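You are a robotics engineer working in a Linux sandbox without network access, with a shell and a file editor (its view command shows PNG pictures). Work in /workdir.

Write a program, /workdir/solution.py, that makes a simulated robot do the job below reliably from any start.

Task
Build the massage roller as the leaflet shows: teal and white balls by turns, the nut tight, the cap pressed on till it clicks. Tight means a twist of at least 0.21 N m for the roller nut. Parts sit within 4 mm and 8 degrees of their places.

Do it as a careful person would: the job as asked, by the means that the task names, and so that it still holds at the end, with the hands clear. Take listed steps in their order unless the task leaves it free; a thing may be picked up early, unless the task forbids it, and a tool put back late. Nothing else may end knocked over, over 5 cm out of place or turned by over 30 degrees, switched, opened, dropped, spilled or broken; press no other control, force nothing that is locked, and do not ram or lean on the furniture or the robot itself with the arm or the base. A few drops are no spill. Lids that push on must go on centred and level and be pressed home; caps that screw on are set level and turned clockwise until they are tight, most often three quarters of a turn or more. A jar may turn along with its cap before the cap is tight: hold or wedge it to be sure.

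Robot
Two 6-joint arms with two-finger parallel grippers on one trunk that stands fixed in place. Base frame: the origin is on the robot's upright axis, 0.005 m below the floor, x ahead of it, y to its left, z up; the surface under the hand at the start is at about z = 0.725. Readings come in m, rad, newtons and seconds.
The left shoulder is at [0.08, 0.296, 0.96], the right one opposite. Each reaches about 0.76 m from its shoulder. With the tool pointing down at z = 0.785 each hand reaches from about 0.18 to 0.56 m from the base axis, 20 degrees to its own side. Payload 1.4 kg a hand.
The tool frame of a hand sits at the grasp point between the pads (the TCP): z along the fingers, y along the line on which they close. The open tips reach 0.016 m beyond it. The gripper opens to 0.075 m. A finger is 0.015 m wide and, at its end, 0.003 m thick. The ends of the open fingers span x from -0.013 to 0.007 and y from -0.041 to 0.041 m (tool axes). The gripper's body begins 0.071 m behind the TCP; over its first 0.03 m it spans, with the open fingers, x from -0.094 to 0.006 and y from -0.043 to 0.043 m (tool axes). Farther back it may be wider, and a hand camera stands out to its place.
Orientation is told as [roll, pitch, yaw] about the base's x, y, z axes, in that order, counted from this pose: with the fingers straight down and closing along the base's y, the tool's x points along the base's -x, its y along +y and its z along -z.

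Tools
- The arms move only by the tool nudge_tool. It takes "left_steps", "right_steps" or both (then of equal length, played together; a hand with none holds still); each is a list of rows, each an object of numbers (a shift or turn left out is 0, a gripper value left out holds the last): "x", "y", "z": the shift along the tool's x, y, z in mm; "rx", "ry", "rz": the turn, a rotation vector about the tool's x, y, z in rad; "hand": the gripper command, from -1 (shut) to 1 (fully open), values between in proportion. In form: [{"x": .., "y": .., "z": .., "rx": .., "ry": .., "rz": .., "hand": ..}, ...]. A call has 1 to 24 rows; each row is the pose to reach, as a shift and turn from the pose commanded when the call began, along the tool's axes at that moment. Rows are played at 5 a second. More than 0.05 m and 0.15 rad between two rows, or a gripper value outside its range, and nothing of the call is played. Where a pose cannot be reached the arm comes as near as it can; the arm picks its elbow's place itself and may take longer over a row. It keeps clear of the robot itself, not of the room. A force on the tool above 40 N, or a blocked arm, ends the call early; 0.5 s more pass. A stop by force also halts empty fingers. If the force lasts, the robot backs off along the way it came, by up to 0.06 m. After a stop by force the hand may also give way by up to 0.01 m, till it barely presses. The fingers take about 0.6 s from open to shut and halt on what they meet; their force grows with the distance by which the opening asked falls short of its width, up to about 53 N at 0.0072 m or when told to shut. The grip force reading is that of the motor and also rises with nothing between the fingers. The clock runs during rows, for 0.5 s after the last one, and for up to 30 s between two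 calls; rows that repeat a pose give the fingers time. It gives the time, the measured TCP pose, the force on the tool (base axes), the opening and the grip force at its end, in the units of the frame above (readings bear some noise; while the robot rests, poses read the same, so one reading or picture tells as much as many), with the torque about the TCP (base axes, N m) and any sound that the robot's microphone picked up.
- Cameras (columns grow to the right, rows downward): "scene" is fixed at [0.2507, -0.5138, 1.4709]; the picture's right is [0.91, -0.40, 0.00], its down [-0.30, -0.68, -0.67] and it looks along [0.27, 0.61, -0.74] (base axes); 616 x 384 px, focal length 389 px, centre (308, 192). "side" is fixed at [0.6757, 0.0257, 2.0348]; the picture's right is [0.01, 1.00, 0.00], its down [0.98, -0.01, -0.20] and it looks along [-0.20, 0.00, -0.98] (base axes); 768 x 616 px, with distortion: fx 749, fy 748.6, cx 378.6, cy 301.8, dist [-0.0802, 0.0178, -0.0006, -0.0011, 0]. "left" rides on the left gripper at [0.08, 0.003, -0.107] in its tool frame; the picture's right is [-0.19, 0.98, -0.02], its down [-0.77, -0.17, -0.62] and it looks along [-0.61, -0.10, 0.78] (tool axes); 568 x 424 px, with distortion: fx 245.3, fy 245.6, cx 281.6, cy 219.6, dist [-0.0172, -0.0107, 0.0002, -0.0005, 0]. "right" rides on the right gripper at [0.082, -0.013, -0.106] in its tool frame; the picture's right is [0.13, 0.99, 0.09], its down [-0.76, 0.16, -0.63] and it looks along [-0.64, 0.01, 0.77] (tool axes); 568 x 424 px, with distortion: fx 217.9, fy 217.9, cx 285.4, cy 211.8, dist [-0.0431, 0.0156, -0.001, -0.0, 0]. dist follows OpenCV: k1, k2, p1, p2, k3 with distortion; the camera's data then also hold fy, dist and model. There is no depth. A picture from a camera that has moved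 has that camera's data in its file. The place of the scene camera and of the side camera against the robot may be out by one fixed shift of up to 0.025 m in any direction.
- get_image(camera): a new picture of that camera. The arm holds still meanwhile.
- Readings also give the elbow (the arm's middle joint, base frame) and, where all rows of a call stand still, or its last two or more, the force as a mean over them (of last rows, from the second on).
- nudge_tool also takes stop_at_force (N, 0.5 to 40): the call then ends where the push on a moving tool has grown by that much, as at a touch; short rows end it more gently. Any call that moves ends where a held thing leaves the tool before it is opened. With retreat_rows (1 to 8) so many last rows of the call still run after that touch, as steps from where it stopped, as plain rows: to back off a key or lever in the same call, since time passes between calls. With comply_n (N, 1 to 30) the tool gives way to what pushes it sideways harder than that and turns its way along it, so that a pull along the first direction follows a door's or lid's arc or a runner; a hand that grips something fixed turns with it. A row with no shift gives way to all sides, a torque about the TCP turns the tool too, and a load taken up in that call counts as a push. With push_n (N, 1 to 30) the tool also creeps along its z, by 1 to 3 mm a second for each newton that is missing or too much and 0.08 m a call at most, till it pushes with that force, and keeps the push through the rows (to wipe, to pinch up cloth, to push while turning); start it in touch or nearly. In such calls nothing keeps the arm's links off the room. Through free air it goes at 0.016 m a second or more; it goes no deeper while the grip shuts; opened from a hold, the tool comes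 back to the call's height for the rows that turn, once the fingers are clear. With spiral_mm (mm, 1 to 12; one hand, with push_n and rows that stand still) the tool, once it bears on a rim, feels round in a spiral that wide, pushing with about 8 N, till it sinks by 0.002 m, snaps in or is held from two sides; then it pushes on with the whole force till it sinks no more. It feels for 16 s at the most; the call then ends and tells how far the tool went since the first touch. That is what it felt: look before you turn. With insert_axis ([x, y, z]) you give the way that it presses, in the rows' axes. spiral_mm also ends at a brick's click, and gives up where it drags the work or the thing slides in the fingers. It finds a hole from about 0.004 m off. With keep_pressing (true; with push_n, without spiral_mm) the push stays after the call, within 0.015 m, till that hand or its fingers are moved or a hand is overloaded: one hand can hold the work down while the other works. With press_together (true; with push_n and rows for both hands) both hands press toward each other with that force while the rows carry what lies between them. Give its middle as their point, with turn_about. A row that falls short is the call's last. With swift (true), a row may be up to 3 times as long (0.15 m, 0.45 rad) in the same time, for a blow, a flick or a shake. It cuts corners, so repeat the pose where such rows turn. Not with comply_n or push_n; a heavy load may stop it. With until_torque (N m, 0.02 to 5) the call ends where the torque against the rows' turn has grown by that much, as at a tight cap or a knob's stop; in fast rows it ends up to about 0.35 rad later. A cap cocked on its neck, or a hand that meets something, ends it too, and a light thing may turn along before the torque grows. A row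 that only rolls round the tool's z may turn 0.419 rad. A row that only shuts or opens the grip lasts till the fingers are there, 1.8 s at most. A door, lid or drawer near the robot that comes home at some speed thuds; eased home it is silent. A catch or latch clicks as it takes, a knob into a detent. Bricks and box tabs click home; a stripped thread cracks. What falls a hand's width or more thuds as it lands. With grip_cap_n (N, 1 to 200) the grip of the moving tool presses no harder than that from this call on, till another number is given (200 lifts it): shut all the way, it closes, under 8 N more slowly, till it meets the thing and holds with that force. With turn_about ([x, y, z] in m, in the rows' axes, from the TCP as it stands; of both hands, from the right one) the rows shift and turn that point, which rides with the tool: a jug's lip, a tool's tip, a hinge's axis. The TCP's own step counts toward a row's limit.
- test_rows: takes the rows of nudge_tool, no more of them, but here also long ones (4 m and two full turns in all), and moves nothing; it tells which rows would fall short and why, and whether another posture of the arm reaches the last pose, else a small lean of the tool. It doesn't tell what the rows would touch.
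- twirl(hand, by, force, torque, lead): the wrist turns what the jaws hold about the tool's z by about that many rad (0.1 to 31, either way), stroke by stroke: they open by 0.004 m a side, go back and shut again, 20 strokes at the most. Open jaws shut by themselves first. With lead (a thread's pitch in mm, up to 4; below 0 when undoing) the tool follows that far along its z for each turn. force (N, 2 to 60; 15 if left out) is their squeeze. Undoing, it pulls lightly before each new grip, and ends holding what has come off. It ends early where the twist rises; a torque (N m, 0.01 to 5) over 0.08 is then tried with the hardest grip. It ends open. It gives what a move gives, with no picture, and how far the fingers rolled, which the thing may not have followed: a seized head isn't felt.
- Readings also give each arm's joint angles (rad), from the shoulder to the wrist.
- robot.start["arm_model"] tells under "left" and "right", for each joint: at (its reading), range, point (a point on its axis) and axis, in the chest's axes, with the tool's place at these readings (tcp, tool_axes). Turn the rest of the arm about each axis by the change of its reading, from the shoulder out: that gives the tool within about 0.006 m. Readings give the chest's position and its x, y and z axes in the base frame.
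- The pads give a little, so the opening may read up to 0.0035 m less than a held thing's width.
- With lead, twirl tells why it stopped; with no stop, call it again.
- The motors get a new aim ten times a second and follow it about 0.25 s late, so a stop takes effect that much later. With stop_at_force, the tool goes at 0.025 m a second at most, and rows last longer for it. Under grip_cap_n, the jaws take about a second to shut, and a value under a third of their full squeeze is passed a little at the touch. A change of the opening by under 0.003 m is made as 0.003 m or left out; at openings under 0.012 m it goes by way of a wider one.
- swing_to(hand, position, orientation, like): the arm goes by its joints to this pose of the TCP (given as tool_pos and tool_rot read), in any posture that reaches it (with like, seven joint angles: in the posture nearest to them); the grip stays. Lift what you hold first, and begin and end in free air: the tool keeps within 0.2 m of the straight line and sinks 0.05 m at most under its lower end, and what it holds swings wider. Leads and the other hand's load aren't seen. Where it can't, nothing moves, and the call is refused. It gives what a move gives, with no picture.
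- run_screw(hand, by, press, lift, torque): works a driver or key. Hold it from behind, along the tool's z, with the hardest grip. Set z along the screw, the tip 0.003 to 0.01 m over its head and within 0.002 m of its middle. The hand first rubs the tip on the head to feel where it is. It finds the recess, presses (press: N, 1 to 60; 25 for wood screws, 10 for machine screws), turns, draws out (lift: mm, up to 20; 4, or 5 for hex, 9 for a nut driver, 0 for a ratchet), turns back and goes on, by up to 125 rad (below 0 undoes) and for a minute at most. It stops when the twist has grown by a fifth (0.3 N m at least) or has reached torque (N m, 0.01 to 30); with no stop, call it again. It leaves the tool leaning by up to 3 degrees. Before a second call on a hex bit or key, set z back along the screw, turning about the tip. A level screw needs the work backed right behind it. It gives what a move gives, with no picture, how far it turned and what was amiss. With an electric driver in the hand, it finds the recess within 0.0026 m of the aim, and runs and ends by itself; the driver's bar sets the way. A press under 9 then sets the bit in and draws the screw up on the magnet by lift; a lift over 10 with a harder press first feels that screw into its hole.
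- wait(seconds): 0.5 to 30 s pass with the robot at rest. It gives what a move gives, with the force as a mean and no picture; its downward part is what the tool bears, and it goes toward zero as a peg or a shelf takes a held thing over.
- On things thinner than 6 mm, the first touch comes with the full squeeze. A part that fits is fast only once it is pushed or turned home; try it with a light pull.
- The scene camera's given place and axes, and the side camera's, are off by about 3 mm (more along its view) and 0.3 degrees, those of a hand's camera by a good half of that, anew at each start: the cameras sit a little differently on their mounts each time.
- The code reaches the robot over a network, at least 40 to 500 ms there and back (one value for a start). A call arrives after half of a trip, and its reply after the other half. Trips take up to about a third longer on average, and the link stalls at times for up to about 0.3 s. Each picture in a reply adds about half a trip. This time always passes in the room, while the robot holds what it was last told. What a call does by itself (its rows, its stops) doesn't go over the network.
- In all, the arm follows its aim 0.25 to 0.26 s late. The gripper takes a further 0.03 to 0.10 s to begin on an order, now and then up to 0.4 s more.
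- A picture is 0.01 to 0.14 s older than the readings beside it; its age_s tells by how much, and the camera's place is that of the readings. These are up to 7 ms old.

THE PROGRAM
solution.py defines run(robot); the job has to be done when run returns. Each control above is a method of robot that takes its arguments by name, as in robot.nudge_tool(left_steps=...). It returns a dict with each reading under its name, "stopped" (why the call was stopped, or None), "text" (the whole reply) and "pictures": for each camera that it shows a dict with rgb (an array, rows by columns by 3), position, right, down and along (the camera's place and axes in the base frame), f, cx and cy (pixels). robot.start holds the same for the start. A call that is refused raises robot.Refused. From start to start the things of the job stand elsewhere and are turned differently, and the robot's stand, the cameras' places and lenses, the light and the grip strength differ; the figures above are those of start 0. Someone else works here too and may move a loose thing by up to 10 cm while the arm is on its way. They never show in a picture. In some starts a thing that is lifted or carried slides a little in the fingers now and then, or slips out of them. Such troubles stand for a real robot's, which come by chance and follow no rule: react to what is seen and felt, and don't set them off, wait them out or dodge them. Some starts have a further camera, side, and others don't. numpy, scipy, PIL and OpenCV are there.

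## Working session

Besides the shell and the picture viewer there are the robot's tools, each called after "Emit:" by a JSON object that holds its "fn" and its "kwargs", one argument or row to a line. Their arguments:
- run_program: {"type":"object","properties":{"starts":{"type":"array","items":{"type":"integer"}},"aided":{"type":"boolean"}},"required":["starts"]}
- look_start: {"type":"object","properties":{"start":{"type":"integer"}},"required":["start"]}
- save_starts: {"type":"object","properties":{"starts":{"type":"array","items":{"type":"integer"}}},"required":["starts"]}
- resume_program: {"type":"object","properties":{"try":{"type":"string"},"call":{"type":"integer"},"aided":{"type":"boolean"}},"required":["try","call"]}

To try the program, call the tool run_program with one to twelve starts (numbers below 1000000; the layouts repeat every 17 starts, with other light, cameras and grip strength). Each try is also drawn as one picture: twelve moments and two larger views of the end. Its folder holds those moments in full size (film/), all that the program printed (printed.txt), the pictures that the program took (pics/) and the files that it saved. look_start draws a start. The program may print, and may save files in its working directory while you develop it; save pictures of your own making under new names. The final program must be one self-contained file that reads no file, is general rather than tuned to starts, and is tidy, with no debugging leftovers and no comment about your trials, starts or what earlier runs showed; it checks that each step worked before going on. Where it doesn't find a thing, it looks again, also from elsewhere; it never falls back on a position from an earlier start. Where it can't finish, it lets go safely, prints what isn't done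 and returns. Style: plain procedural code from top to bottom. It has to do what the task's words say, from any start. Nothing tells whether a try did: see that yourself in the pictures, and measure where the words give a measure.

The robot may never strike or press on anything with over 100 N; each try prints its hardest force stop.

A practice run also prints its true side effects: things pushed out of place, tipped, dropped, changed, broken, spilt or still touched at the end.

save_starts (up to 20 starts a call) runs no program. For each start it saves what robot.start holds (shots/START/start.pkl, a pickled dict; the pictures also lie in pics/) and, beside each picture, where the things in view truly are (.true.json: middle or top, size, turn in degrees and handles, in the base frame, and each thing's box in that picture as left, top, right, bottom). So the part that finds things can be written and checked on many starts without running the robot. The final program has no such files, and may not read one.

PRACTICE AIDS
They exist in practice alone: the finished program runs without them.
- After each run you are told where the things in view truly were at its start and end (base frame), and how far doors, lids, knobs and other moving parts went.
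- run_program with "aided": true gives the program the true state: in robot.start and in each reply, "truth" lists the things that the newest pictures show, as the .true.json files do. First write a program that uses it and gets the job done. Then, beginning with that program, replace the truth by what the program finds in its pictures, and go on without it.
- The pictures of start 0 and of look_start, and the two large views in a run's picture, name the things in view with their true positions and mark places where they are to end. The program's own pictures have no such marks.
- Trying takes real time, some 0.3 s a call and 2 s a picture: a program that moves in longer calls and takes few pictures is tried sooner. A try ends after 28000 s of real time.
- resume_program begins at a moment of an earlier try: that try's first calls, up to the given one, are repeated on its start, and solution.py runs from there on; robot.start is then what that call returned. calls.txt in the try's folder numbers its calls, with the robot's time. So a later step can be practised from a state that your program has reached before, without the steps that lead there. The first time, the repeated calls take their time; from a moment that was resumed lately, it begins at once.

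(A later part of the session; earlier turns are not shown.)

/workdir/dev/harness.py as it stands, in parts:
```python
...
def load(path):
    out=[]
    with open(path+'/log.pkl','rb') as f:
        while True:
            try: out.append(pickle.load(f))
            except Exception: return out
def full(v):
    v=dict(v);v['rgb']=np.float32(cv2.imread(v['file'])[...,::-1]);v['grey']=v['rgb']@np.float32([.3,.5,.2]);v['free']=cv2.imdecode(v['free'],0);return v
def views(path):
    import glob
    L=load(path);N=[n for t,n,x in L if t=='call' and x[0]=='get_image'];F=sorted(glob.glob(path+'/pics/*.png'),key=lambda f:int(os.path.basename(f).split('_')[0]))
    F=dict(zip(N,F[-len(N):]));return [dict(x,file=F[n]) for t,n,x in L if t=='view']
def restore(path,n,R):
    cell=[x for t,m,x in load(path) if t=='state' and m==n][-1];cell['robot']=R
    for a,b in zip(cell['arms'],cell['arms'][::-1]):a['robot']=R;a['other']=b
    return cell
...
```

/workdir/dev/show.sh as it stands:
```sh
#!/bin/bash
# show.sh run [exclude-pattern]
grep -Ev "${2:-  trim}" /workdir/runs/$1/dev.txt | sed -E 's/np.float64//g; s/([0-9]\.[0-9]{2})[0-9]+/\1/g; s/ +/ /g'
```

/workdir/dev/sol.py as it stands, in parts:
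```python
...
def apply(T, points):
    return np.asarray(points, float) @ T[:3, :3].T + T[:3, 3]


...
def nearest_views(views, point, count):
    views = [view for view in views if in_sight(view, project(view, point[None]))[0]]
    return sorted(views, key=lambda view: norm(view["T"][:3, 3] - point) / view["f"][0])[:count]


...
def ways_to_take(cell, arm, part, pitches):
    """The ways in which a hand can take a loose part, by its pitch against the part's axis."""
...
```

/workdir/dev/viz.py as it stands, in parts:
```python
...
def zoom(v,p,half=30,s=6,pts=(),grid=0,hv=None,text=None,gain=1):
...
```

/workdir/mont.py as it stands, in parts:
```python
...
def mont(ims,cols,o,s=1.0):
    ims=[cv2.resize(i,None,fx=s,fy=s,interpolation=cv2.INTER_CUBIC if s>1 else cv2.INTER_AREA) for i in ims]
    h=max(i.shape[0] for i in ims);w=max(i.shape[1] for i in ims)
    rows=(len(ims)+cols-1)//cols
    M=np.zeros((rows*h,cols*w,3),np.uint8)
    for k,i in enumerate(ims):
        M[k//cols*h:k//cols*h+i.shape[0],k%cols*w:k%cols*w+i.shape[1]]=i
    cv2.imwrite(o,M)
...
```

```bash
cd /workdir && cat dev/t61.py dev/t62.py; cat src/35_find.py
```

```text
from viz import *
import harness as H,time,sol
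sol.note=lambda *a:None
def show(tag,cell,seats):
    t=time.time();way=plan(cell,seats);t1=time.time()-t;r='direct'
    if not way:way=plan_relay(cell,seats);r='relay'
    print(tag,r,'%.0f %.0f s'%(t1,time.time()-t),way and (way['arm']['hand'],way['part']['T'][:3,3].round(),'pitch %.2f cost %.1f toolz'%(way['pitch'],way['cost']),way['tool'][:3,2],way['rest'][:3,2:].T.ravel().round(1) if 'rest' in way else ''),flush=True)
    return way
if __name__=='__main__':
  for r,n in(('023_start5',617),('023_start12',260)):
    cell=H.restore('runs/'+r,n,None);cell['failed']=[]
    kinds={s['kind'] for s in cell['seats']}
    print(r,kinds,[(p['T'][:3,3].round(),p['T'][:3,2]) for p in cell['loose'] if p['kind'] in kinds])
    for k in range(3):
        w=show(r,cell,cell['seats'])
        if w:cell['failed'].append(w['tool'])
from t61 import *
L=H.load('runs/023_start1');S=[(n,x) for t,n,x in L if t=='state' and 'seats' in x]
rng=np.random.default_rng(int(sys.argv[1]))
cases=[('rod','lie'),('white ball','lie'),('cap','lie'),('cap','flip'),('nut','flip')]
for kind,how in [cases[int(c)] for c in sys.argv[2]]:
    n=[n for n,x in S if any(s['kind']==kind for s in x['seats'])][0 if kind=='nut' else -1]
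    for k in range(6):
        cell=H.restore('runs/023_start1',n,None);cell['failed']=[]
        cell['loose']=[p for p in cell['loose'] if p['kind'] not in {s['kind'] for s in cell['seats']}]
        while 1:
            p=rng.uniform((-200,-290,0),(100,290,0));R=lying(rng.uniform(0,6.3)) if how=='lie' else FINGERS_DOWN
            part={'kind':kind,'T':shifted(resting_pose(kind,R),p+ground_level(p)*UP)}
            if spacing(beads_at(kind,part['T']),obstacles(cell,cell['arms'][0]))>0:break
        cell['loose'].append(part);show('%s %s %s %s'%(kind,how,p[:2].round(),R[:2,2].round(1)),cell,cell['seats'])


# ---------------------------------------------------------------- finding the loose parts

MAP_STEP = 1.25
MAP = np.mgrid[-275:180:MAP_STEP, -365:365:MAP_STEP, 0:1].squeeze().transpose(1, 2, 0)
MAP_LEVELS = (-4, 0, 4, 6, 8, 13, 15.5, 19, 27)
SPHERE = {"solids": [(14.9, -16, 16)], "rims": [], "sphere": True}


def ground_level(p):
    on_board = (p[..., 0] > BOARD[0]) & (p[..., 0] < BOARD[1]) & (np.abs(p[..., 1]) < BOARD[2])
    return np.where(on_board, 0.0, TABLE_Z)


def edge_image(view, pixels):
    """The edges in a resampled picture, as complex numbers of twice their angle, and where it is valid."""
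    pixels = np.ascontiguousarray(pixels, np.float32)
    image = cv2.remap(view["rgb"] @ TONES, pixels, None, cv2.INTER_LINEAR)
    free = cv2.erode(cv2.remap(view["free"], pixels, None, cv2.INTER_NEAREST), np.ones((5, 5)))
    slope = (cv2.Sobel(image, -1, 0, 1) + 1j * cv2.Sobel(image, -1, 1, 0)) ** 2 @ np.ones(3, np.float32)
    return free * slope / (np.abs(slope) + 0.24 * (image[..., 0] + 96) ** 2), free


def edge_map(views, z):
    """The edges that the pictures agree on at height z, as seen from above."""
    total, weights = 0, 0.05
    coarse = cv2.resize(MAP, None, fx=0.25, fy=0.25, interpolation=cv2.INTER_AREA) + z * UP
    for view in views:
        away = view["T"][:3, 3] - coarse
        detail = (view["f"][0] * away[..., 2] / norm(away) ** 2).clip(0, 0.8) ** 2
        layers = cv2.resize(np.float32(np.dstack([project(view, coarse), detail])), MAP.shape[1::-1])
        found, free = edge_image(view, layers[..., :2])
        total, weights = total + layers[..., 2] * found, weights + layers[..., 2] * free
    return total / weights


def shape_map(layers, shape, T):
    """How well the shape, with the axes and height of T, fits the layered edge maps at each place."""
    eye = vec(0.01, 0, 9000)
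    points, directions = edges(shape, T, eye)
    seen = ~hides(shape, T, points, eye, -0.2) & ~hides(shape, T, points + 3 * UP, eye, 0.1)
    seen &= np.abs(directions[:, 2]) < 0.5
    points, angles = points[seen], -(directions[seen, 0] + 1j * directions[seen, 1]) ** 2
    half = int(np.abs(points[:, :2]).max() / MAP_STEP) + 3
    x, y = np.exp(-0.5 * (np.arange(-half, half + 1)[:, None] * MAP_STEP - points.T[:2, None]) ** 2)
    levels = np.abs(points[:, 2:] - list(layers)).argmin(1)
    score = 0
    for k, layer in enumerate(layers.values()):
        if (levels == k).any():
            kernel = (x * angles * (levels == k)) @ y.T / (x.sum(0) @ y.sum(0))
            score += cv2.filter2D(layer.real, -1, kernel.real) + cv2.filter2D(layer.imag, -1, kernel.imag)
    return score


def standing_rod_map(views):
    """How well two upright edges, a rod's width apart, rise from each place."""
    total, count = 0, 30
    lean, heading = np.mgrid[0:1.6:0.008, -np.pi:np.pi:0.004]
    sphere = np.dstack([np.sin(lean) * np.cos(heading), np.sin(lean) * np.sin(heading), -np.cos(lean)])
    for view in views:
        eye = view["T"][:3, 3]
        found, free = edge_image(view, project(view, eye + 100 * sphere))
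        sums = np.float32(np.dstack([-found.real.clip(None, 0.2), free]) * (lean > 0.3)[..., None]).cumsum(0)
        away = MAP - eye
        far, toward = norm(away[..., :2]) + 1, np.arctan2(away[..., 1], away[..., 0]) + np.pi
        left, right = (np.subtract(*[cv2.remap(
            sums, np.float32((toward + side / far) / 0.004), np.float32(np.arctan2(far, eye[2] - z) / 0.008),
            cv2.INTER_LINEAR, borderMode=cv2.BORDER_REPLICATE) for z in (100, 5)]) for side in (-3.8, 3.8))
        total, count = total + np.minimum(left, right)[..., 0], count + left[..., 1]
    return total / count


def peaks(score, least, count):
    """The best places of a map, with their scores."""
    best = (score >= cv2.dilate(score, np.ones((11, 11)))) & (score > least)
    order = np.argsort(-score[best])[:count]
    return list(zip(score[best][order], MAP[best][order]))


def resting_pose(kind, R):
    """The pose of a part with these axes that rests on the ground at the origin."""
    depth = -edges(SHAPES[kind], pose(R, 0), vec(9000, 3000, 0))[0][:, 2].min()
    return pose(R, (13.9 if "ball" in kind else depth) * UP)


def lying(yaw):
    return rot(yaw * UP) @ rot(vec(0, np.pi / 2, 0))


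def likely_poses(layers, kind):
    """Poses at which parts of this kind may rest, standing rods apart."""
    ways = {"base": [rot(yaw * UP) for yaw in np.arange(0, np.pi / 2, 0.04)],
            "disc": [rot(yaw * UP) for yaw in np.arange(0, np.pi / 2, 0.1)],
            "rod": [lying(yaw) for yaw in np.arange(0, np.pi, 0.04)],
            "cap": [np.eye(3), FINGERS_DOWN] + [lying(yaw) for yaw in np.arange(0, 2 * np.pi, 0.4)],
            "nut": [np.eye(3), FINGERS_DOWN]}.get(kind, [np.eye(3)])
    found = []
    for R, level in itertools.product(ways, (0.0, TABLE_Z)):
        T = shifted(resting_pose(kind, R), level * UP)
        score = shape_map(layers, SHAPES[kind], T) * (ground_level(MAP) == level)
        found += [(fit, shifted(T, p)) for fit, p in peaks(score, 0.1, 30)]
    poses = []
    for _, T in sorted(found, key=lambda f: -f[0]):
        if len(poses) < 60 and sum(norm(T[:3, 3] - other[:3, 3]) < 20 for other in poses) < min(len(ways), 3):
            if kind != "rod" or not on_outline(T):
                poses.append(T)
    return poses


def on_outline(T):
    """Whether a lying rod at this pose would be off the mat, or run along an edge or the lettering."""
    ends = apply(T, [-45 * UP, 45 * UP])
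    lines = [(*BOARD[:2], *MAT[:2], LETTERING_X, -FOOT_HALF, FOOT_HALF),
             np.outer((-1, 1), (BOARD[2], MAT[2], FOOT_HALF)).ravel()]
    return abs(T[1, 3]) > MAT[2] or any((np.abs(ends[:, k, None] - lines[k]) < 5.5).all(0).any() for k in (0, 1))


def tint(views, T, kind):
    """A part's colour in the pictures against the board's: brightness, red over green, green over blue."""
    radius, _, top = max(SHAPES[kind]["solids"])
    points = apply(T, circle(0 * UP if kind not in ("disc", "washer", "nut") else top * UP, UP, 0.65 * radius, 12))
    if kind == "rod":
        points = apply(T, np.linspace(-45 * UP, 45 * UP, 12))
    colours = [np.ones((1, 3))]
    for view in views:
        pixels = project(view, points)
        colours.append(sample(view["rgb"], pixels)[in_sight(view, pixels)] / view["board"])
    logs = np.log(np.vstack(colours) + 0.05)
    return np.median(np.c_[logs @ LUMA, -np.diff(logs)], 0)


def bore_of_ball(views, centre):
    """The direction of a ball's bore, from where its surface is darkest against the ring round it."""
    z = np.linspace(0, 1, 1500)[:, None]
    axes = np.sqrt(1 - z ** 2) * np.cos(np.arange(1500)[:, None] * 2.39996 - (0, np.pi / 2, 0)) * (1, 1, 0) + z * UP
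    a = unit(np.cross(axes, vec(0.1, 1, -0.01)))
    ring = np.array([np.cos(t) * a + np.sin(t) * np.cross(axes, a) for t in np.arange(8) * np.pi / 4])
    total, weights = 0, 1.0
    for view, end in itertools.product(views, (1, -1)):
        inner, outer = (project(view, centre + end * height * axes + radius * ring)
                        for radius, height in ((3.6, 13.7), (7.6, 13.0)))
        toward = view["T"][:3, 3] - centre
        weight = (end * axes @ unit(toward) - 0.35).clip(0, 0.3) * in_sight(view, outer).all(0) * 600 / norm(toward)
        contrast = np.log((sample(view["grey"], outer) + 10) / (sample(view["grey"], inner) + 10))
        total, weights = total + weight * np.tanh(contrast / 0.4).mean(0), weights + weight
    score = total / weights
    return axes[score.argmax()]


def hollowness(views, T, end):
    """How much darker the middle of a cap's end is than its rim; a middling value if no picture shows that end."""
    total, weights = 0.02, 0.1
    for view in views:
        inner, outer = (project(view, apply(T, circle(8 * end * UP, UP, radius, 12))) for radius in (2, 6))
        weight = max(end * T[:3, 2] @ unit(view["T"][:3, 3] - T[:3, 3]) - 0.3, 0) * in_sight(view, outer).all()
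        total += weight * np.log((sample(view["grey"], outer).mean() + 10) / (sample(view["grey"], inner).mean() + 10))
        weights += weight
    return total / weights


def ridge(views, T):
    """The share of a lying rod's length that stands out against like ground on both sides, as no mere edge does."""
    line, aside = apply(T, np.linspace(-45 * UP, 45 * UP, 19)), 9 * unit(np.cross(T[:3, 2], UP))
    stands_out = [[False]]
    for view in views:
        pixels = project(view, np.array([line, line + aside, line - aside]))
        middle, left, right = sample(view["rgb"], pixels)[:, in_sight(view, pixels).all(0)] @ TONES
        stands_out.append(np.minimum(norm(middle - left), norm(middle - right)) > 2 * norm(left - right) + 25)
    return np.concatenate(stands_out).mean()


def with_axis(T, axis):
    """The pose turned the shortest way till its z lies along axis."""
    return changed(T, np.r_[0, 0, 0, unit(np.cross(T[:3, 2], axis) + 1e-9) * np.arccos(np.clip(T[:3, 2] @ axis, -1, 1))])


def nearest_views(views, point, count):
    views = [view for view in views if in_sight(view, project(view, point[None]))[0]]
    return sorted(views, key=lambda view: norm(view["T"][:3, 3] - point) / view["f"][0])[:count]


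def has_colour(views, kind, T):
    _, colour, leeway = KIT[kind]
    return (np.abs(tint(views, T, kind) - colour) < leeway).all()


def examine(views, kind, guess, others):
    """The loose part of this kind near the guess, with how well the pictures bear it out."""
    views, shape = nearest_views(views, guess[:3, 3], 8), SHAPES[kind]
    if not views or not has_colour(views, kind, guess):
        return {"kind": kind, "T": guess, "support": 0.0}
    if "ball" in kind:
        guess = fit_shape(views, SPHERE, guess, shifts(2, 2, 1), others)[0]
        bore = bore_of_ball(views, guess[:3, 3])
        guess = with_axis(guess, UP if bore[2] > np.cos(0.25) else bore)
    T, support = fit_shape(views, shape, guess, np.vstack([shifts(1.5, 1.5, 0.5), turn(UP, 0.04)]), others)
    if "ball" not in kind and support > 0.15:
        leaning, freedom = T, np.vstack([shifts(1.5, 1.5, 1.5), turn(UP, 0.03), tilts(2.5 / np.max(shape["solids"]))])
        for _ in range(2):
            leaning, better = fit_shape(views, shape, leaning, freedom, others)
        if better > support + 0.08:
            T, support = leaning, better - 0.08
    if kind == "cap" and hollowness(views, T, 1) > hollowness(views, T, -1):
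        support = 0.0
    if kind == "rod" and T[2, 2] < 0.5:     # its shaded flanks hardly show against the board
        support = support + 0.1 if ridge(views, T) > 0.22 and not on_outline(T) else 0.0
    return {"kind": kind, "T": T, "support": support}


def overlaps(part, others):
    own = beads_at(part["kind"], part["T"])
    return any(spacing(own, beads_at(other["kind"], other["T"])) < -3 for other in others
               if norm(other["T"][:3, 3] - part["T"][:3, 3]) < 170)


def moved_along(fitted, T):
    """The fitted parts as they stand with the first of them, the base, at T."""
    return [dict(part, T=T @ np.linalg.solve(fitted[0]["T"], part["T"])) for part in fitted]


def find_base(cell, views, guesses=()):
    """Notes where the base, which stands loose on the board, is now; False if the pictures don't show it."""
    fitted, last = cell["fitted"], cell["fitted"][0]["T"]
    views = nearest_views(views, last[:3, 3], 6) if len(views) > 6 else views
    nearby = [changed(last, np.r_[shift, twist * UP]) for shift in circle(0, UP, 5, 5) for twist in (-0.05, 0.05)]
    freedom, T, support = np.vstack([shifts(2, 2, 0)[:2], turn(UP, 0.04)]), last, 0.0
    for guess in [last, *guesses, *nearby]:
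        twist = difference(last, guess)[5]
        guess = changed(guess, turn(UP, wrap(twist, np.pi / 2) - twist)[0])
        others = moved_along(fitted, guess)[1:] + held_parts(cell)
        T, support = max((T, support), fit_shape(views, SHAPES["base"], guess, freedom, others), key=lambda fit: fit[1])
        if support > (0.35 if guess is last else 0.45):
            break
    note('  base', support, T[:2, 3], round(1e3 * rotvec(T[:3, :3])[2]))
    if support > 0.3:
        cell["fitted"] = moved_along(fitted, T)
    return support > 0.3


def find_parts(cell, views, layers):
    """The loose parts that the pictures show, as many of each kind as are not yet fitted.

    Where there seem to be more, those count less that nothing has come of before.
    """
    parts = list(cell["fitted"])
    for kind in KIT:
        wanted = len(parts) + KIT[kind][0] - sum(part["kind"] == kind for part in parts)
        if len(parts) == wanted:
            continue
        guesses = likely_poses(layers, kind)
        if kind == "rod":
            feet = [foot for _, foot in peaks(standing_rod_map(views), 0.1, 12)]
            guesses += [pose(np.eye(3), foot + (ground_level(foot) + 53) * UP) for foot in feet]
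        found = [examine(views, kind, T, parts) for T in guesses if not overlaps({"kind": kind, "T": T}, parts)]
        for part in found:
            doubts = sum(norm(part["T"][:3, 3] - place) < 15 for place in cell["doubted"])
            part["rank"] = 0.05 * (min(doubts, 3) - part["T"][2, 2]) - part["support"]
        for part in sorted(found, key=lambda part: part["rank"]):
            if len(parts) < wanted and part["support"] > (0.2 if "ball" in kind else 0.33) and not overlaps(part, parts):
                parts.append(part)
    return parts[len(cell["fitted"]):]
```

```bash
cd /workdir && cat src/10_geom.py src/20_kin.py src/33_shapes.py; cat dev/viz.py
```

```text
# ---------------------------------------------------------------- geometry

FINGERS_DOWN = np.diag([-1.0, 1.0, -1.0])


def vec(*values):
    return np.array(values, float)


def norm(v):
    return np.linalg.norm(v, axis=-1)


def unit(v):
    v = np.asarray(v, float)
    return v / np.maximum(np.linalg.norm(v, axis=-1, keepdims=True), 1e-12)


def rot(v):
    return cv2.Rodrigues(np.asarray(v, float))[0]


def rotvec(R):
    return Rotation.from_matrix(R).as_rotvec()


def pose(R, p):
    T = np.eye(4)
    T[:3, :3], T[:3, 3] = R, p
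    return T


def inverse(T):
    return pose(T[:3, :3].T, -T[:3, :3].T @ T[:3, 3])


def apply(T, points):
    return np.asarray(points, float) @ T[:3, :3].T + T[:3, 3]


def shifted(T, shift):
    return pose(T[:3, :3], T[:3, 3] + shift)


def changed(T, change):
    """The pose after a shift and a turn about its own origin (six numbers, outer axes)."""
    return pose(rot(change[3:]) @ T[:3, :3], T[:3, 3] + change[:3])


def difference(A, B):
    """The change that takes pose A to pose B."""
    return np.r_[B[:3, 3] - A[:3, 3], rotvec(B[:3, :3] @ A[:3, :3].T)]


def from_axes(axes, metres):
    u, _, v = np.linalg.svd(np.array(axes, float).T)
    return pose(u @ v, 1000 * np.array(metres, float))


def wrap(angle, period=2 * np.pi):
    return (angle + period / 2) % period - period / 2


def across(axis):
    """Two unit vectors square to the axis and to each other."""
    a = unit(np.cross(vec(0, 1, 0) if abs(axis[1]) < 0.9 else vec(1, 0, 0), axis))
    return a, np.cross(axis, a)


def circle(centre, axis, radius, count):
    a, b = across(axis)
    t = np.arange(count)[:, None] * 2 * np.pi / count
    return centre + radius * (np.cos(t) * a + np.sin(t) * b)


def slopes(function, x, steps):
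    """A function's value and its Jacobian by finite differences."""
    value = function(x)
    return value, np.array([(function(x + d) - value) / d.sum() for d in np.diag(steps)]).T


# ---------------------------------------------------------------- the arms' build

JOINTS = [0, 1, 3, 4, 5, 6]                        # the seven readings include one dummy
RAISED = vec(0, 0, 0, 0, np.pi / 2, 0)             # the readings of an arm that points straight up
# From the shoulder of such an arm: a point on each joint's axis, and last the TCP.
ARM_POINTS = vec((0, 0, 0), (20, 0, 0), (20, 0, 264), (-40, 0, 509), (-40, 0, 583), (-40, 0, 618), (4, 0, 749.3))
LINK_MASS = vec(1.3, 0.9, 0.45, 0.4, 0.6)          # kg, rough: only shapes the sag model
STIFFNESS = vec(80, 80, 80, 10, 10, 10) * 1000     # N mm per rad
FRICTION = vec((5.5, 1.5, 5, 9, 12, 9), (0, 2.4, 2.3, 8.7, 0, 0)) / 1000    # lag in rad: fixed, and per N m borne


def read_pose(reply, hand):
    R = Rotation.from_euler("xyz", reply[hand + "_tool_rot"]).as_matrix() @ FINGERS_DOWN
    return pose(R, 1000 * np.array(reply[hand + "_tool_pos"]))


def tilted(yaw, pitch):
    """Tool axes with the fingers leaning by pitch toward the heading yaw, closing level."""
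    return rot(yaw * UP) @ rot(vec(0, -pitch, 0)) @ FINGERS_DOWN


def chain(arm, q):
    """Tool pose, joint axes and joint points at these joint angles (base frame)."""
    R, axes, points = np.eye(3), [], [arm["shoulder"]]
    for axis, link, angle in zip(arm["axes"], np.diff(ARM_POINTS, axis=0), q - RAISED):
        axes.append(R @ axis)
        R = R @ rot(axis * angle)
        points.append(points[-1] + R @ link)
    return pose(R, points[-1]), np.array(axes), np.array(points[:-1])


def forward(arm, q):
    return chain(arm, q)[0]


def jacobian(axes, points, spot):
    """How each joint shifts a spot that rides with the tool, and how it turns the tool."""
    return np.vstack([np.cross(axes, spot - points).T, axes.T])


def joints_for(arm, goal, spare):
    """The joint angles, elbow up and not stretched, for a tool pose in the base frame, or None."""
    links = np.diff(ARM_POINTS, axis=0)
    offset, upper, fore, short = norm(links[:4])
    wrist = apply(goal, ARM_POINTS[4] - ARM_POINTS[6]) - arm["shoulder"]
    heading = np.arctan2(wrist[1], wrist[0])
    R = rot(-heading * UP) @ goal[:3, :3]
    lean, bend, roll = np.arctan2(R[0, 2], R[2, 2]) % (2 * np.pi), -np.arcsin(R[1, 2]), np.arctan2(R[1, 0], R[1, 1])
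    out, high = np.hypot(*wrist[:2]) - offset - short * np.sin(lean), wrist[2] - short * np.cos(lean)
    cosine = (out ** 2 + high ** 2 - upper ** 2 - fore ** 2) / (2 * upper * fore)
    if abs(cosine) > 0.985 - spare:
        return None
    elbow = np.arccos(cosine)
    lift = np.arctan2(out, high) - np.arctan2(fore * np.sin(elbow), upper + fore * cosine)
    elbow -= np.arctan2(links[2, 0], links[2, 2])
    return RAISED + vec(heading, lift, elbow, lean - lift - elbow, bend, roll) * arm["axes"].sum(1)


def weight_torques(arm, q):
    """The torque of the arm's own weight about each joint, N m."""
    T, axes, points = chain(arm, q)
    centres = np.vstack([(points[1:-1] + points[2:]) / 2, apply(T, vec(-40, 0, -95))])
    borne = np.triu(np.tile(LINK_MASS, (6, 1)), -1)
    levers = borne @ centres - borne.sum(1)[:, None] * points
    return 0.00981 * (levers[:, 0] * axes[:, 1] - levers[:, 1] * axes[:, 0])


def block(*sections):
    """The corners and face planes of a convex body given by sections (z, x from, x to, y from, y to)."""
    corners = vec(*[(x, y, s[0]) for s in sections for x in s[1:3] for y in s[3:]])
    return corners, np.unique(ConvexHull(corners).equations.round(6), axis=0)


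# The hand in tool axes; the finger is the one at +y, with the gripper shut.
FINGER = [block((15.5, -3, 7, 0, 3), (-14, -25, 8, 0, 7.5)),
          block((-14, -25, 8, 0, 7.5), (-55, -55, 9, 0, 23), (-73, -68, 9, 0, 23))]
FINGERTIPS = vec(6, 0, 15.5)
PALM = [block((-64, -10, 9, -37, 37), (-75, -10, 9, -37, 37)),
        block((-71, -95, 7, -44, 44), (-101, -95, 7, -44, 44)),
        block((-101, -78, -10, -34, 34), (-150, -78, -10, -34, 34))]


def hand_corners(gap):
    """The corners of each convex piece of a hand with this opening."""
    fingers = [(corners + (0, gap / 2, 0)) * (1, side, 1) for corners, _ in FINGER for side in (1, -1)]
    return fingers + [corners for corners, _ in PALM]


# ---------------------------------------------------------------- fitting a shape to pictures

def hides(shape, T, points, eye, margin):
    """Which points the shape, grown by margin, covers as seen from eye."""
    p = apply(inverse(T), points)
    d = apply(inverse(T), eye) - p + 1e-9
    covered = np.zeros(len(p), bool)
    for radius, low, high in shape["solids"] + shape.get("cone", []):
        metric = vec(1, 1, shape.get("sphere", 0))
        a, b, c = (d * d) @ metric, (p * d) @ metric, (p * p) @ metric - (radius + margin) ** 2
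        root = np.sqrt(np.maximum(b * b - a * c, 0))
        ends = np.sort((vec(low - margin, high + margin) - p[:, 2:]) / d[:, 2:], 1).clip(0, 1)
        covered |= np.maximum((-b - root) / a, ends[:, 0]) < np.minimum((-b + root) / a, ends[:, 1])
    return covered


def edges(shape, T, eye):
    """Points on a shape's rims, holes and outline from eye, with the edges' directions."""
    e = apply(inverse(T), eye)
    rings = [(vec(x, y, z), UP, radius, 16) for x, y, z, radius in shape["rims"]]
    rows = []
    for radius, low, high in shape["solids"]:
        if shape.get("sphere"):
            share, out = (radius / norm(e)) ** 2, circle(0, unit(e), 1, 48)
            rows.append(np.c_[share * e + np.sqrt(1 - share) * radius * out, np.cross(unit(e), out)])
            continue
        rings += [(z * UP, UP, radius, 64 if radius > 20 else 32 if radius > 7 else 12) for z in (low, high)]
        for side in (-1, 1):
            out = rot(side * np.arccos(radius / max(norm(e[:2]), radius)) * UP) @ unit(e * (1, 1, 0))
            line = radius * out + np.linspace(low, high, 42 if high - low > 45 else 7)[1:-1, None] * UP
            rows.append(np.c_[line, np.tile(side * UP, (len(line), 1))])
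    for centre, axis, radius, count in rings:
        out = circle(0, axis, 1, count)
        rows.append(np.c_[centre + radius * out, np.cross(axis, out)])
    for out in circle(0, UP, 1, 4) if shape.get("foot") else []:
        along = np.cross(UP, out)
        line = FOOT_HALF * (out + np.linspace(-0.95, 0.95, 40)[:, None] * along)
        rows.append(np.c_[line + FOOT_TOP * (out @ e < FOOT_HALF) * UP, np.tile(along, (len(line), 1))])
    rows = np.vstack(rows)
    return apply(T, rows[:, :3]), rows[:, 3:] @ T[:3, :3].T


def edge_peaks(view, points, directions, reach):
    """Pixels and normals of these edge points, and the offsets and strengths of the edges near each."""
    pixels = project(view, points)
    normals = unit(project(view, points + 0.1 * directions) - pixels)[:, ::-1] * [-1, 1]
    offsets = np.arange(-reach - 1.5, reach + 1.51, 0.5)
    colours = profiles(view, pixels, normals, offsets)
    slope = norm(rise(colours @ TONES))
    a, b, c = slope[:, :-2], slope[:, 1:-1], slope[:, 2:]
    contrast = (b / (colours[:, 3:-3] @ LUMA + 60)) ** 2 * (b > a) * (b >= c)
    fraction = np.clip(0.5 * (a - c) / np.minimum(a - 2 * b + c, -1e-6), -0.5, 0.5)
    return pixels, normals, offsets[3:-3] + 0.5 * fraction, contrast / (contrast + 0.08)


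def edge_evidence(views, shape, T, freedom, others, width):
    """For each edge point in sight: how far each freedom moves it, and the edges found near it."""
    found = []
    for view in views:
        eye = view["T"][:3, 3]
        points, directions = edges(shape, T, eye)
        seen = in_sight(view, project(view, points)) & ~hides(shape, T, points, eye, -0.2)
        for other in others:
            if seen.any() and norm(np.cross(other["T"][:3, 3] - eye, unit(T[:3, 3] - eye))) < 170:
                seen &= ~hides(SHAPES[other["kind"]], other["T"], points, eye, 0.4)
        if seen.sum() > 3:
            points, directions = points[seen], directions[seen]
            pixels, normals, offsets, strengths = edge_peaks(view, points, directions, width)
            ray = unit(T[:3, 3] - eye)      # a shape's apparent size is too rough a guide to its distance
            sideways = freedom[:, None, :3] @ (np.eye(3) - np.outer(ray, ray) * (not shape.get("foot")))
            moved = points + 1e-3 * (sideways + np.cross(freedom[:, None, 3:], points - T[:3, 3]))
            found.append((1e3 * ((project(view, moved) - pixels) * normals).sum(2).T, offsets, strengths))
    return [np.vstack(column) for column in zip(*found)]


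def fit_shape(views, shape, guess, freedom, others=()):
    """Fits a shape to the edges in the pictures. Each row of freedom is a likely change of its pose.

    Returns the pose and the share of its edges that the pictures confirm.
    """
    found = edge_evidence(views, shape, guess, freedom, others, 14)
    if not found:
        return guess, 0.0
    J, offsets, strengths = found
    rows, x, random = np.arange(len(J))[:, None], np.zeros(len(freedom)), np.random.default_rng(0)
    padded = np.pad(strengths, ((0, 0), (6, 6)))
    worth = np.max([np.roll(padded, k, 1) * (1 - (k / 5) ** 2) for k in range(-4, 5)], 0)
    for scale in (1.4, 0.7, 0.25):
        trials = np.vstack([x, x + scale * random.normal(size=(250 * len(x), len(x)))])
        index = np.clip(2 * J @ trials.T + worth.shape[1] / 2, 0, worth.shape[1] - 1).astype(int)
        x = trials[(worth[rows, index].mean(0) - 0.006 * (trials ** 2).sum(1)).argmax()]
    for blur in (1.2, 0.7):
        found = edge_evidence(views, shape, changed(guess, x @ freedom), freedom, others, 3)
        if not found:
            return guess, 0.0
        J, offsets, strengths = found
        offsets, rows = offsets + (J @ x)[:, None], np.arange(len(J))
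        for _ in range(4):
            weights = strengths * np.exp(-0.5 * ((offsets - (J @ x)[:, None]) / blur) ** 2)
            best = weights.argmax(1)
            weight = weights[rows, best]
            certainty = J.T @ (J * weight[:, None]) + np.eye(len(x))
            x = np.linalg.solve(certainty, J.T @ (weight * offsets[rows, best]))
    return changed(guess, x @ freedom), weight.sum() / (len(J) + 4)


def shifts(x, y, z):
    return np.diag(vec(x, y, z, 0, 0, 0))[:3]


def turn(axis, angle):
    return np.r_[0, 0, 0, angle * np.asarray(axis)][None]


def tilts(angle):
    return np.vstack([turn((1, 0, 0), angle), turn((0, 1, 0), angle)])


def beads(shape):
    """Spheres (x, y, z, radius) that line a shape's sides and top."""
    if shape.get("sphere"):
        return vec((0, 0, 0, 15.2))
    rows = []
    for radius, low, high in shape["solids"]:
        size = min(radius if radius < 9 else 4.5, max((high - low) / 2, 2.5))
        rings = [(z, radius - size) for z in np.linspace(high - size, low + size, max(int((high - low) / size), 1))]
        for z, ring in rings + [(high - size, ring) for ring in np.arange(radius - 2.4 * size, 0, -1.4 * size)]:
            rows += [(*p, size) for p in circle(z * UP, UP, ring, int(5 * ring / size) + 1)]
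    return np.unique(np.round(rows, 1), axis=0)


BEADS = {kind: beads(shape) for kind, shape in SHAPES.items()}


def beads_at(kind, T):
    return np.c_[apply(T, BEADS[kind][:, :3]), BEADS[kind][:, 3]]


def spacing(a, b):
    """The least gap between two sets of spheres."""
    return (cdist(a[:, :3], b[:, :3]) - a[:, 3:] - b[:, 3]).min(initial=999)
import sys,pickle;sys.path.insert(0,'/workdir/dev');sys.path.insert(0,'/workdir')
import os;os.environ['OMP_NUM_THREADS']=os.environ['OPENBLAS_NUM_THREADS']='1'
from sol import *
from mont import mont
np.set_printoptions(suppress=True,linewidth=170,precision=2)
def frame(v,p):
    d=unit(p-v['T'][:3,3]);r=unit(np.cross(d,UP));return r,np.cross(r,d),d
def zoom(v,p,half=30,s=6,pts=(),grid=0,hv=None,text=None,gain=1):
    p=vec(*p);r,u,d=frame(v,p);hv=hv or half
    a=(np.arange(int(2*half*s))+.5)/s-half;b=(np.arange(int(2*hv*s))+.5)/s-hv
    P=p+a[None,:,None]*r-b[:,None,None]*u
    im=cv2.remap(np.float32(v['rgb']),np.float32(project(v,P)),None,cv2.INTER_CUBIC)
    im=np.ascontiguousarray(np.uint8(np.clip(im*gain,0,255))[...,::-1]);e=v['T'][:3,3];D=norm(p-e)
    for k,X in enumerate(pts):
        X=np.reshape(X,(-1,3))-e;X=X*(D/(X@d))[:,None]
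        for x,y in zip((X@r+half)*s-.5,(hv-X@u)*s-.5):
            if abs(x)<5e3 and abs(y)<5e3:cv2.circle(im,(int(x*16),int(y*16)),10,[(0,0,255),(0,255,0),(255,0,255),(0,255,255),(255,100,0)][k%5],-1,cv2.LINE_AA,4)
    if text is not None:cv2.putText(im,str(text),(3,13),0,.45,(0,255,255),1,cv2.LINE_AA)
    return im
def thaw(v):
    v['rgb']=np.float32(v['rgb']);v['grey']=v['rgb']@LUMA
    if 'free' not in v:v['free']=np.ones(v['grey'].shape,np.uint8)
    return v
def over(v,parts=(),s=1.0,T=None):
    im=np.ascontiguousarray(np.uint8(np.clip(v['rgb']*(0.6+0.4*v['free'][...,None]),0,255))[...,::-1]);im=cv2.resize(im,None,fx=s,fy=s)
    T=v['T'] if T is None else T;eye=T[:3,3]
    P=[(np.vstack([board_lines(eye)[0],PEGS]),(0,0,255))]
    for q in parts:
        e=edges(SHAPES[q['kind']],q['T'],eye)[0];P.append((e[~hides(SHAPES[q['kind']],q['T'],e,eye,-.2)],(255,0,0)))
    for X,c in P:
        if len(X):
          for x,y in (project(v,X,T)+.5)*s-.5:
            if abs(x)<5e3 and abs(y)<5e3:cv2.circle(im,(int(x*16),int(y*16)),10,c,-1,cv2.LINE_AA,4)
    cv2.putText(im,'%s %s'%(v.get('n'),v.get('score')),(3,13),0,.45,(0,255,255),1,cv2.LINE_AA)
    return im
```

```bash
cd /workdir && cat > dev/t71.py <<'E'
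from t61 import *
L=H.load('runs/028_start110');S=[n for t,n,x in L if t=='state'];print(S)
cell=H.restore('runs/028_start110',S[-1],None)
part=[p for p in cell['loose'] if p['kind']=='rod'][0];print(part['T'])
for arm in cell['arms']:
    print(arm['hand'],apply(arm['base'],arm['shoulder']),len(ways_to_take(cell,arm,part,np.arange(-3,3.2,.15))))
    for h in (-43,-30,-15,0,15,30,43):
        GRIPS['rod']=(h,8,1.05)
        w=ways_to_take(cell,arm,part,np.arange(-3,3.2,.15));print(h,len(w),min([x['cost'] for x in w],default=None))
    GRIPS['rod']=(43,8,1.05)
V=H.views('runs/028_start110')[-13:]
ims=[zoom(H.full(v),part['T'][:3,3],80,2.2,[],text=v['n']) for v in nearest_views([H.full(v) for v in V],part['T'][:3,3],6)]
mont(ims,3,'v/a.png')
E
python dev/t71.py
```

```text
[39, 77, 112, 154, 194, 223, 250, 279, 308, 337, 366, 395, 424, 453, 482]Traceback (most recent call last):
  File "/workdir/dev/t71.py", line 4, in <module>
    part=[p for p in cell['loose'] if p['kind']=='rod'][0];print(part['T'])
         ~~~~~~~~~~~~~~~~~~~~~~~~~~~~~~~~~~~~~~~~~~~~~~^^^
IndexError: list index out of range
```

View /workdir/v/a.png

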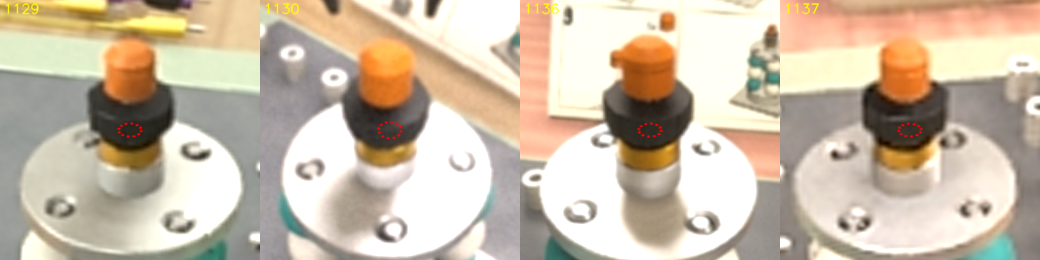

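```bash
cd /workdir && grep SURVEY runs/028_start110/dev.txt | sed -E 's/np.float64//g' | grep -o "^\[[0-9 ]*\]\|('ro'.*" | paste -sd' ' | cut -c1-1200; sed -i "s/S\[-1\],None/223,None/; s/H.views('runs\/028_start110')\[-13:\]/[v for v in H.views('runs\/028_start110') if 194<v['n']<=223]/; s/zoom(H.full(v),/zoom(v,/" dev/t71.py; python dev/t71.py
```

```text
[39 78] ('ro', 89, 157, 53, (1.0), (0.63)), ('ro', 91, 109, 53, (1.0), (0.61)), ('ro', 89, 214, 53, (1.0), (0.57)), ('ro', 79, 134, 53, (1.0), (0.56))] [154 297] ('ro', 89, 157, 53, (1.0), (0.62)), ('ro', 175, 179, 45, (1.0), (0.34))] [223 443] ('ro', 118, 102, 4, (0.0), (0.68))] [250 519] ('ro', 118, 101, 4, (0.0), (0.73))] [279 599] [308 682] [337 766] [366 847] [395 927] [424 1008] [453 1090] ('ro', 119, 102, 4, (0.0), (0.64))] [482 1172] [511 1254] ('ro', 118, 102, 5, (0.0), (0.61))]
[39, 77, 112, 154, 194, 223, 250, 279, 308, 337, 366, 395, 424, 453, 482]
[[ -0.    -0.62  -0.78 118.47]
 [  0.    -0.78   0.62 101.88]
 [ -1.     0.     0.     4.3 ]
 [  0.     0.     0.     1.  ]]
left [-530.38  -62.66  223.85] 0
-43 0 None
-30 0 None
-15 0 None
0 0 None
15 0 None
30 0 None
43 0 None
right [-106.31 -466.2   236.81] 0
-43 0 None
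-30 0 None
-15 0 None
0 0 None
15 0 None
30 0 None
43 0 None
```

View /workdir/v/a.png

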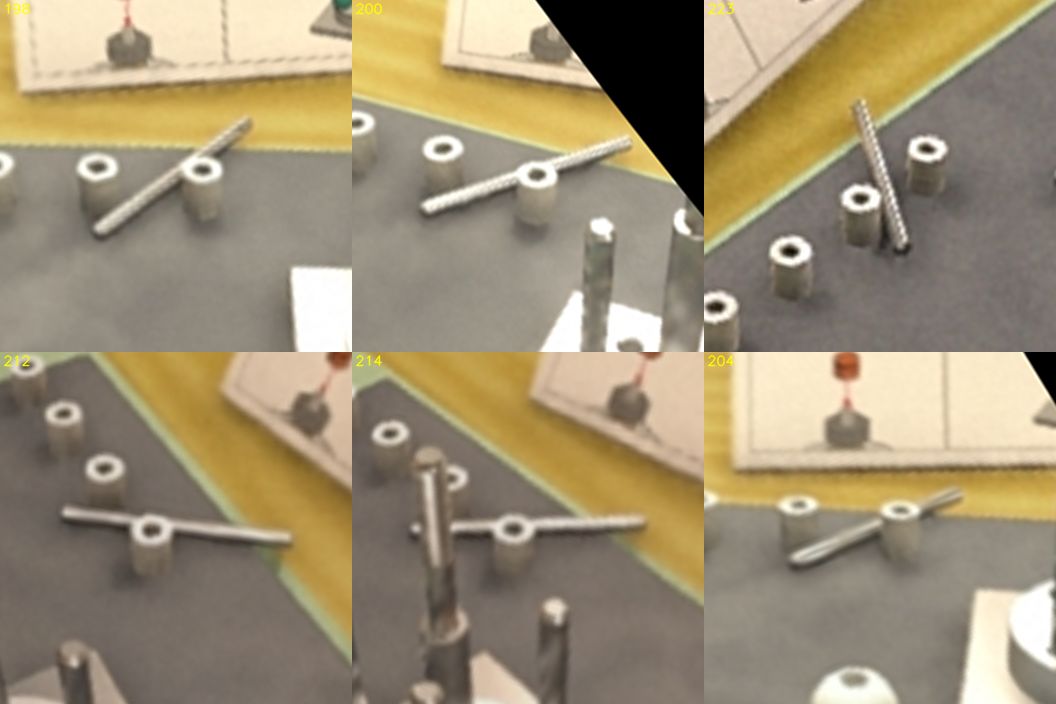

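```bash
cd /workdir && cat dev/full_harness.py; echo ------; cat solution.py; echo ------; cp solution.py dev/stress_harness.py; dev/show.sh 028_start100 '\]   |MARK|NUT|trimmed|SURVEY' | sed -E 's/array//g; s/[()]//g; s/ ,/,/g' | awk '/nut/{f=1} f' | cut -c1-160 | head -50
```

```text
import sys,os,resource;sys.path.insert(0,'/workdir/dev')
import harness,sol
def run(robot):
    sol.run(harness.attach(sol,robot))
------
import sys,os,pickle;sys.path.insert(0,'/workdir/dev')
import harness,sol
from sol import *
def which(robot):
    for s in(100,102,109,113):
        st=pickle.load(open('/workdir/shots/%d/start.pkl'%s,'rb'))
        if all(np.allclose(st[k],robot.start[k],atol=.002) for k in('left_tool_pos','right_tool_pos')):return s
def run(robot):
    s=which(robot);R=harness.attach(sol,robot);real=sol.enter;seen=[]
    def enter(cell,way):
        arm,kind=way['arm'],way['seat']['kind'];seen.append(kind)
        if seen.count(kind)!=(3 if s==109 and 'ball' in kind or s!=100 and kind=='rod' else 1):return real(cell,way)
        sol.note('STRESS',s,kind)
        if s==100:
            if kind=='rod':seen.clear() if len(cell['failed'])<2 else 0
            return False
        if s==113:travel(cell,arm,reach(arm,tool_for(arm,shifted(over_seat(cell,way,0),(-85,40*arm['side'],120-way['seat']['place'][2]))),.01))
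        set_gap(arm,arm['gap']+5);arm['held']=None;lift(arm,60);return False
    if s:sol.enter=enter
    sol.run(R)
------
[1313 2656] PLAN 'right', 'nut', [ -1.88, -177.03, 10.77], 1.0, [ 0., 0., 156.8], [0.6, 0.63, 0.47, 5., 2.83]
[1315 2662] pick 50 0.49 [0.02 0.24 0.02] 264 True
[1317 2664] pick 28 0.53 [ 0.29 -0.02 0.03] 218 True
[1319 2666] pick 0 0.54 [0.05 0.07 0.02] 131 True
[1320 2668] gap 27.5 [-0.03 0.67 0.7 ]
[1321 2671] STRESS 100 nut
[1321 2671] MISHAP
[1322 2673] SET DOWN [ -0. 0. 1. -144.52 26.9 10.71]
[1359 2744] PLAN 'left', 'nut', [-146., 24.71, 10.46], 1.0, [ 0., 0., 156.8], [ 0.45, -0.63, -0.79, 5., 2.19]
[1361 2762] pick 50 0.49 [-0.25 0.09 -0.02] 216 True
[1363 2764] pick 28 0.45 [-0.03 0.17 -0.01] 204 True
[1365 2766] pick 0 0.43 [-0.1 0.04 -0.01] 161 True
[1366 2768] gap 27.5 [-0.5 -0.74 0.48]
[1383 2790] entered [-1.1 0.35 -8.34]
[1389 2798] SITS nut 0.69 [-0.8 -0.36 -0.4 ]
[1393 2809] STROKES left 0.9 0.62 -1.72
```

```bash
cd /workdir && dev/show.sh 028_start102 '\]   |MARK|NUT|trimmed|SURVEY' | sed -E 's/array//g; s/[()]//g; s/ ,/,/g' | awk '/washer/{f=1} f' | cut -c1-160 | head -60
```

```text
[1027 2086] PLAN 'right', 'washer', [ -68.3, -229.96, 4.13], 1.0, [ 0., 0., 135.], [0.6, 0.31, 0.94, 5., 7.03]
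[1029 2091] pick 50 0.73 [0.12 0.25 0.02] 254 False
[1031 2093] pick 28 0.77 [-0.01 -0.07 -0. ] 228 True
[1033 2096] pick 0 0.79 [0.68 0.33 0.13] 134 True
[1034 2098] gap 20.7 [0.8 0.64 2.38]
[1035 2100] STRESS 102 washer
[1037 2104] MISHAP
[1068 2161] PLAN 'left', 'washer', [ -69.62, -230.95, 4.2 ], 1.0, [ 0., 0., 135.], [ 0.6, -0.47, -0.16, 5., 8.36]
[1071 2182] pick 50 0.57 [ 0.39 -0.22 0.04] 171 False
[1073 2185] pick 28 0.54 [ 0.39 -0.23 0.05] 151 False
[1076 2189] pick 0 0.54 [0.98 0.26 0.12] 91 True
[1077 2191] gap 20.7 [ 0.44 -0.95 0.29]
[1100 2221] entered [-1.19 0.13 -8.23]
[1106 2229] SITS washer 0.67 [-1.06 0.53 0.29]
[1110 2240] PLAN 'right', 'nut', [ 28.11, -142.92, 10.9 ], 1.0, [ 0., 0., 156.8], [0.6, 1.1, 0.63, 5., 2.86]
[1112 2245] pick 50 0.59 [-0. 0.14 0.01] 269 True
[1114 2248] pick 28 0.56 [ 0.1 -0.18 -0.02] 252 True
[1116 2250] pick 0 0.55 [0.02 0.05 0.01] 178 True
[1117 2252] gap 27.7 [-0.46 0.26 0.29]
[1118 2254] STRESS 102 nut
[1120 2258] MISHAP
[1151 2318] PLAN 'left', 'nut', [ 10.71, -151.86, 12.34], 1.0, [ 0., 0., 156.8], [ 0.6, -0.94, -0.31, 5., 4.05]
[1154 2338] pick 50 0.19 [-2.09 -2.79 0.11] 170 True
[1155 2340] MISHAP
[1187 2401] PLAN 'right', 'nut', [ 11.26, -151.9, 12.25], 1.0, [ 0., 0., 156.8], [0.6, 1.88, 0.63, 5., 5.33]
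[1189 2417] pick 50 0.22 [-4.49 0.56 0.24] 291 True
[1190 2419] MISHAP
[1221 2478] PLAN 'left', 'nut', [ 10.39, -151.95, 12.88], 1.0, [ 0., 0., 156.8], [ 0.6, -0.47, -0.31, 5., 8.93]
[1224 2500] pick 50 0.22 [-1.2 -1.34 -0.03] 144 True
[1225 2502] MISHAP
[1257 2561] PLAN 'right', 'nut', [ 11.11, -151.54, 12.59], 1.0, [ 0., 0., 156.8], [ 0.6, 1.57, 0.63, 5., 10.39]
[1259 2578] pick 50 0.23 [-2.56 -0.78 -0.06] 248 True
[1260 2580] MISHAP
[1291 2637] PLAN 'left', 'nut', [ 10.8, -151.89, 12.56], 1.0, [ 0., 0., 156.8], [ 0.75, -0.94, -0.47, 5., 12.74]
[1294 2658] pick 50 0.16 [-2.58 -2.34 0.08] 148 True
[1295 2660] MISHAP
[1327 2722] PLAN 'right', 'nut', [ 10.84, -151.78, 12.53], 1.0, [ 0., 0., 156.8], [ 0.9, 0.94, 0.94, 5., 14.37]
[1329 2739] pick 50 0.29 [0.52 1.11 0.21] 194 False
[1330 2741] MISHAP
[1361 2800] PLAN 'right', 'nut', [ 10.49, -151.7, 14.24], 0.97, [ 0., 0., 156.8], [ 0.6, 2.04, 0.63, 5., 14.48]
[1363 2818] pick 50 0.19 [-3.33 -1.03 0.07] 324 True
[1364 2820] MISHAP
[1393 2878] PLAN 'right', 'nut', [ 11.01, -151.74, 12.61], 1.0, [ 0., 0., 156.8], [ 0.9, 1.41, 0.94, 5., 18.11]
[1396 2896] pick 50 0.23 [-2.04 2.23 0.37] 270 True
[1397 2898] MISHAP
[1427 2955] PLAN 'left', 'nut', [ 10.8, -151.9, 12.58], 1.0, [ 0., 0., 156.8], [ 0.75, -0.47, -0.47, 5., 20.01]
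[1430 2975] pick 50 0.20 [-1.25 -1.4 -0.05] 145 True
[1431 2977] MISHAP
[1461 3036] PLAN 'right', 'nut', [ 11.01, -151.65, 12.36], 1.0, [ 0., 0., 156.8], [ 0.6, 0.94, 0.63, 5., 21.72]
[1463 3052] pick 50 0.30 [0.8 1.61 0.18] 263 False
[1464 3054] MISHAP
[1495 3108] PLAN 'right', 'nut', [ 9.33, -152.69, 12.7 ], 1.0, [ 0., 0., 156.8], [ 0.6, 2.04, 0.63, 5., 22.27]
[1497 3125] pick 50 0.23 [-2.97 0.51 0.23] 301 True
[1498 3127] MISHAP
```

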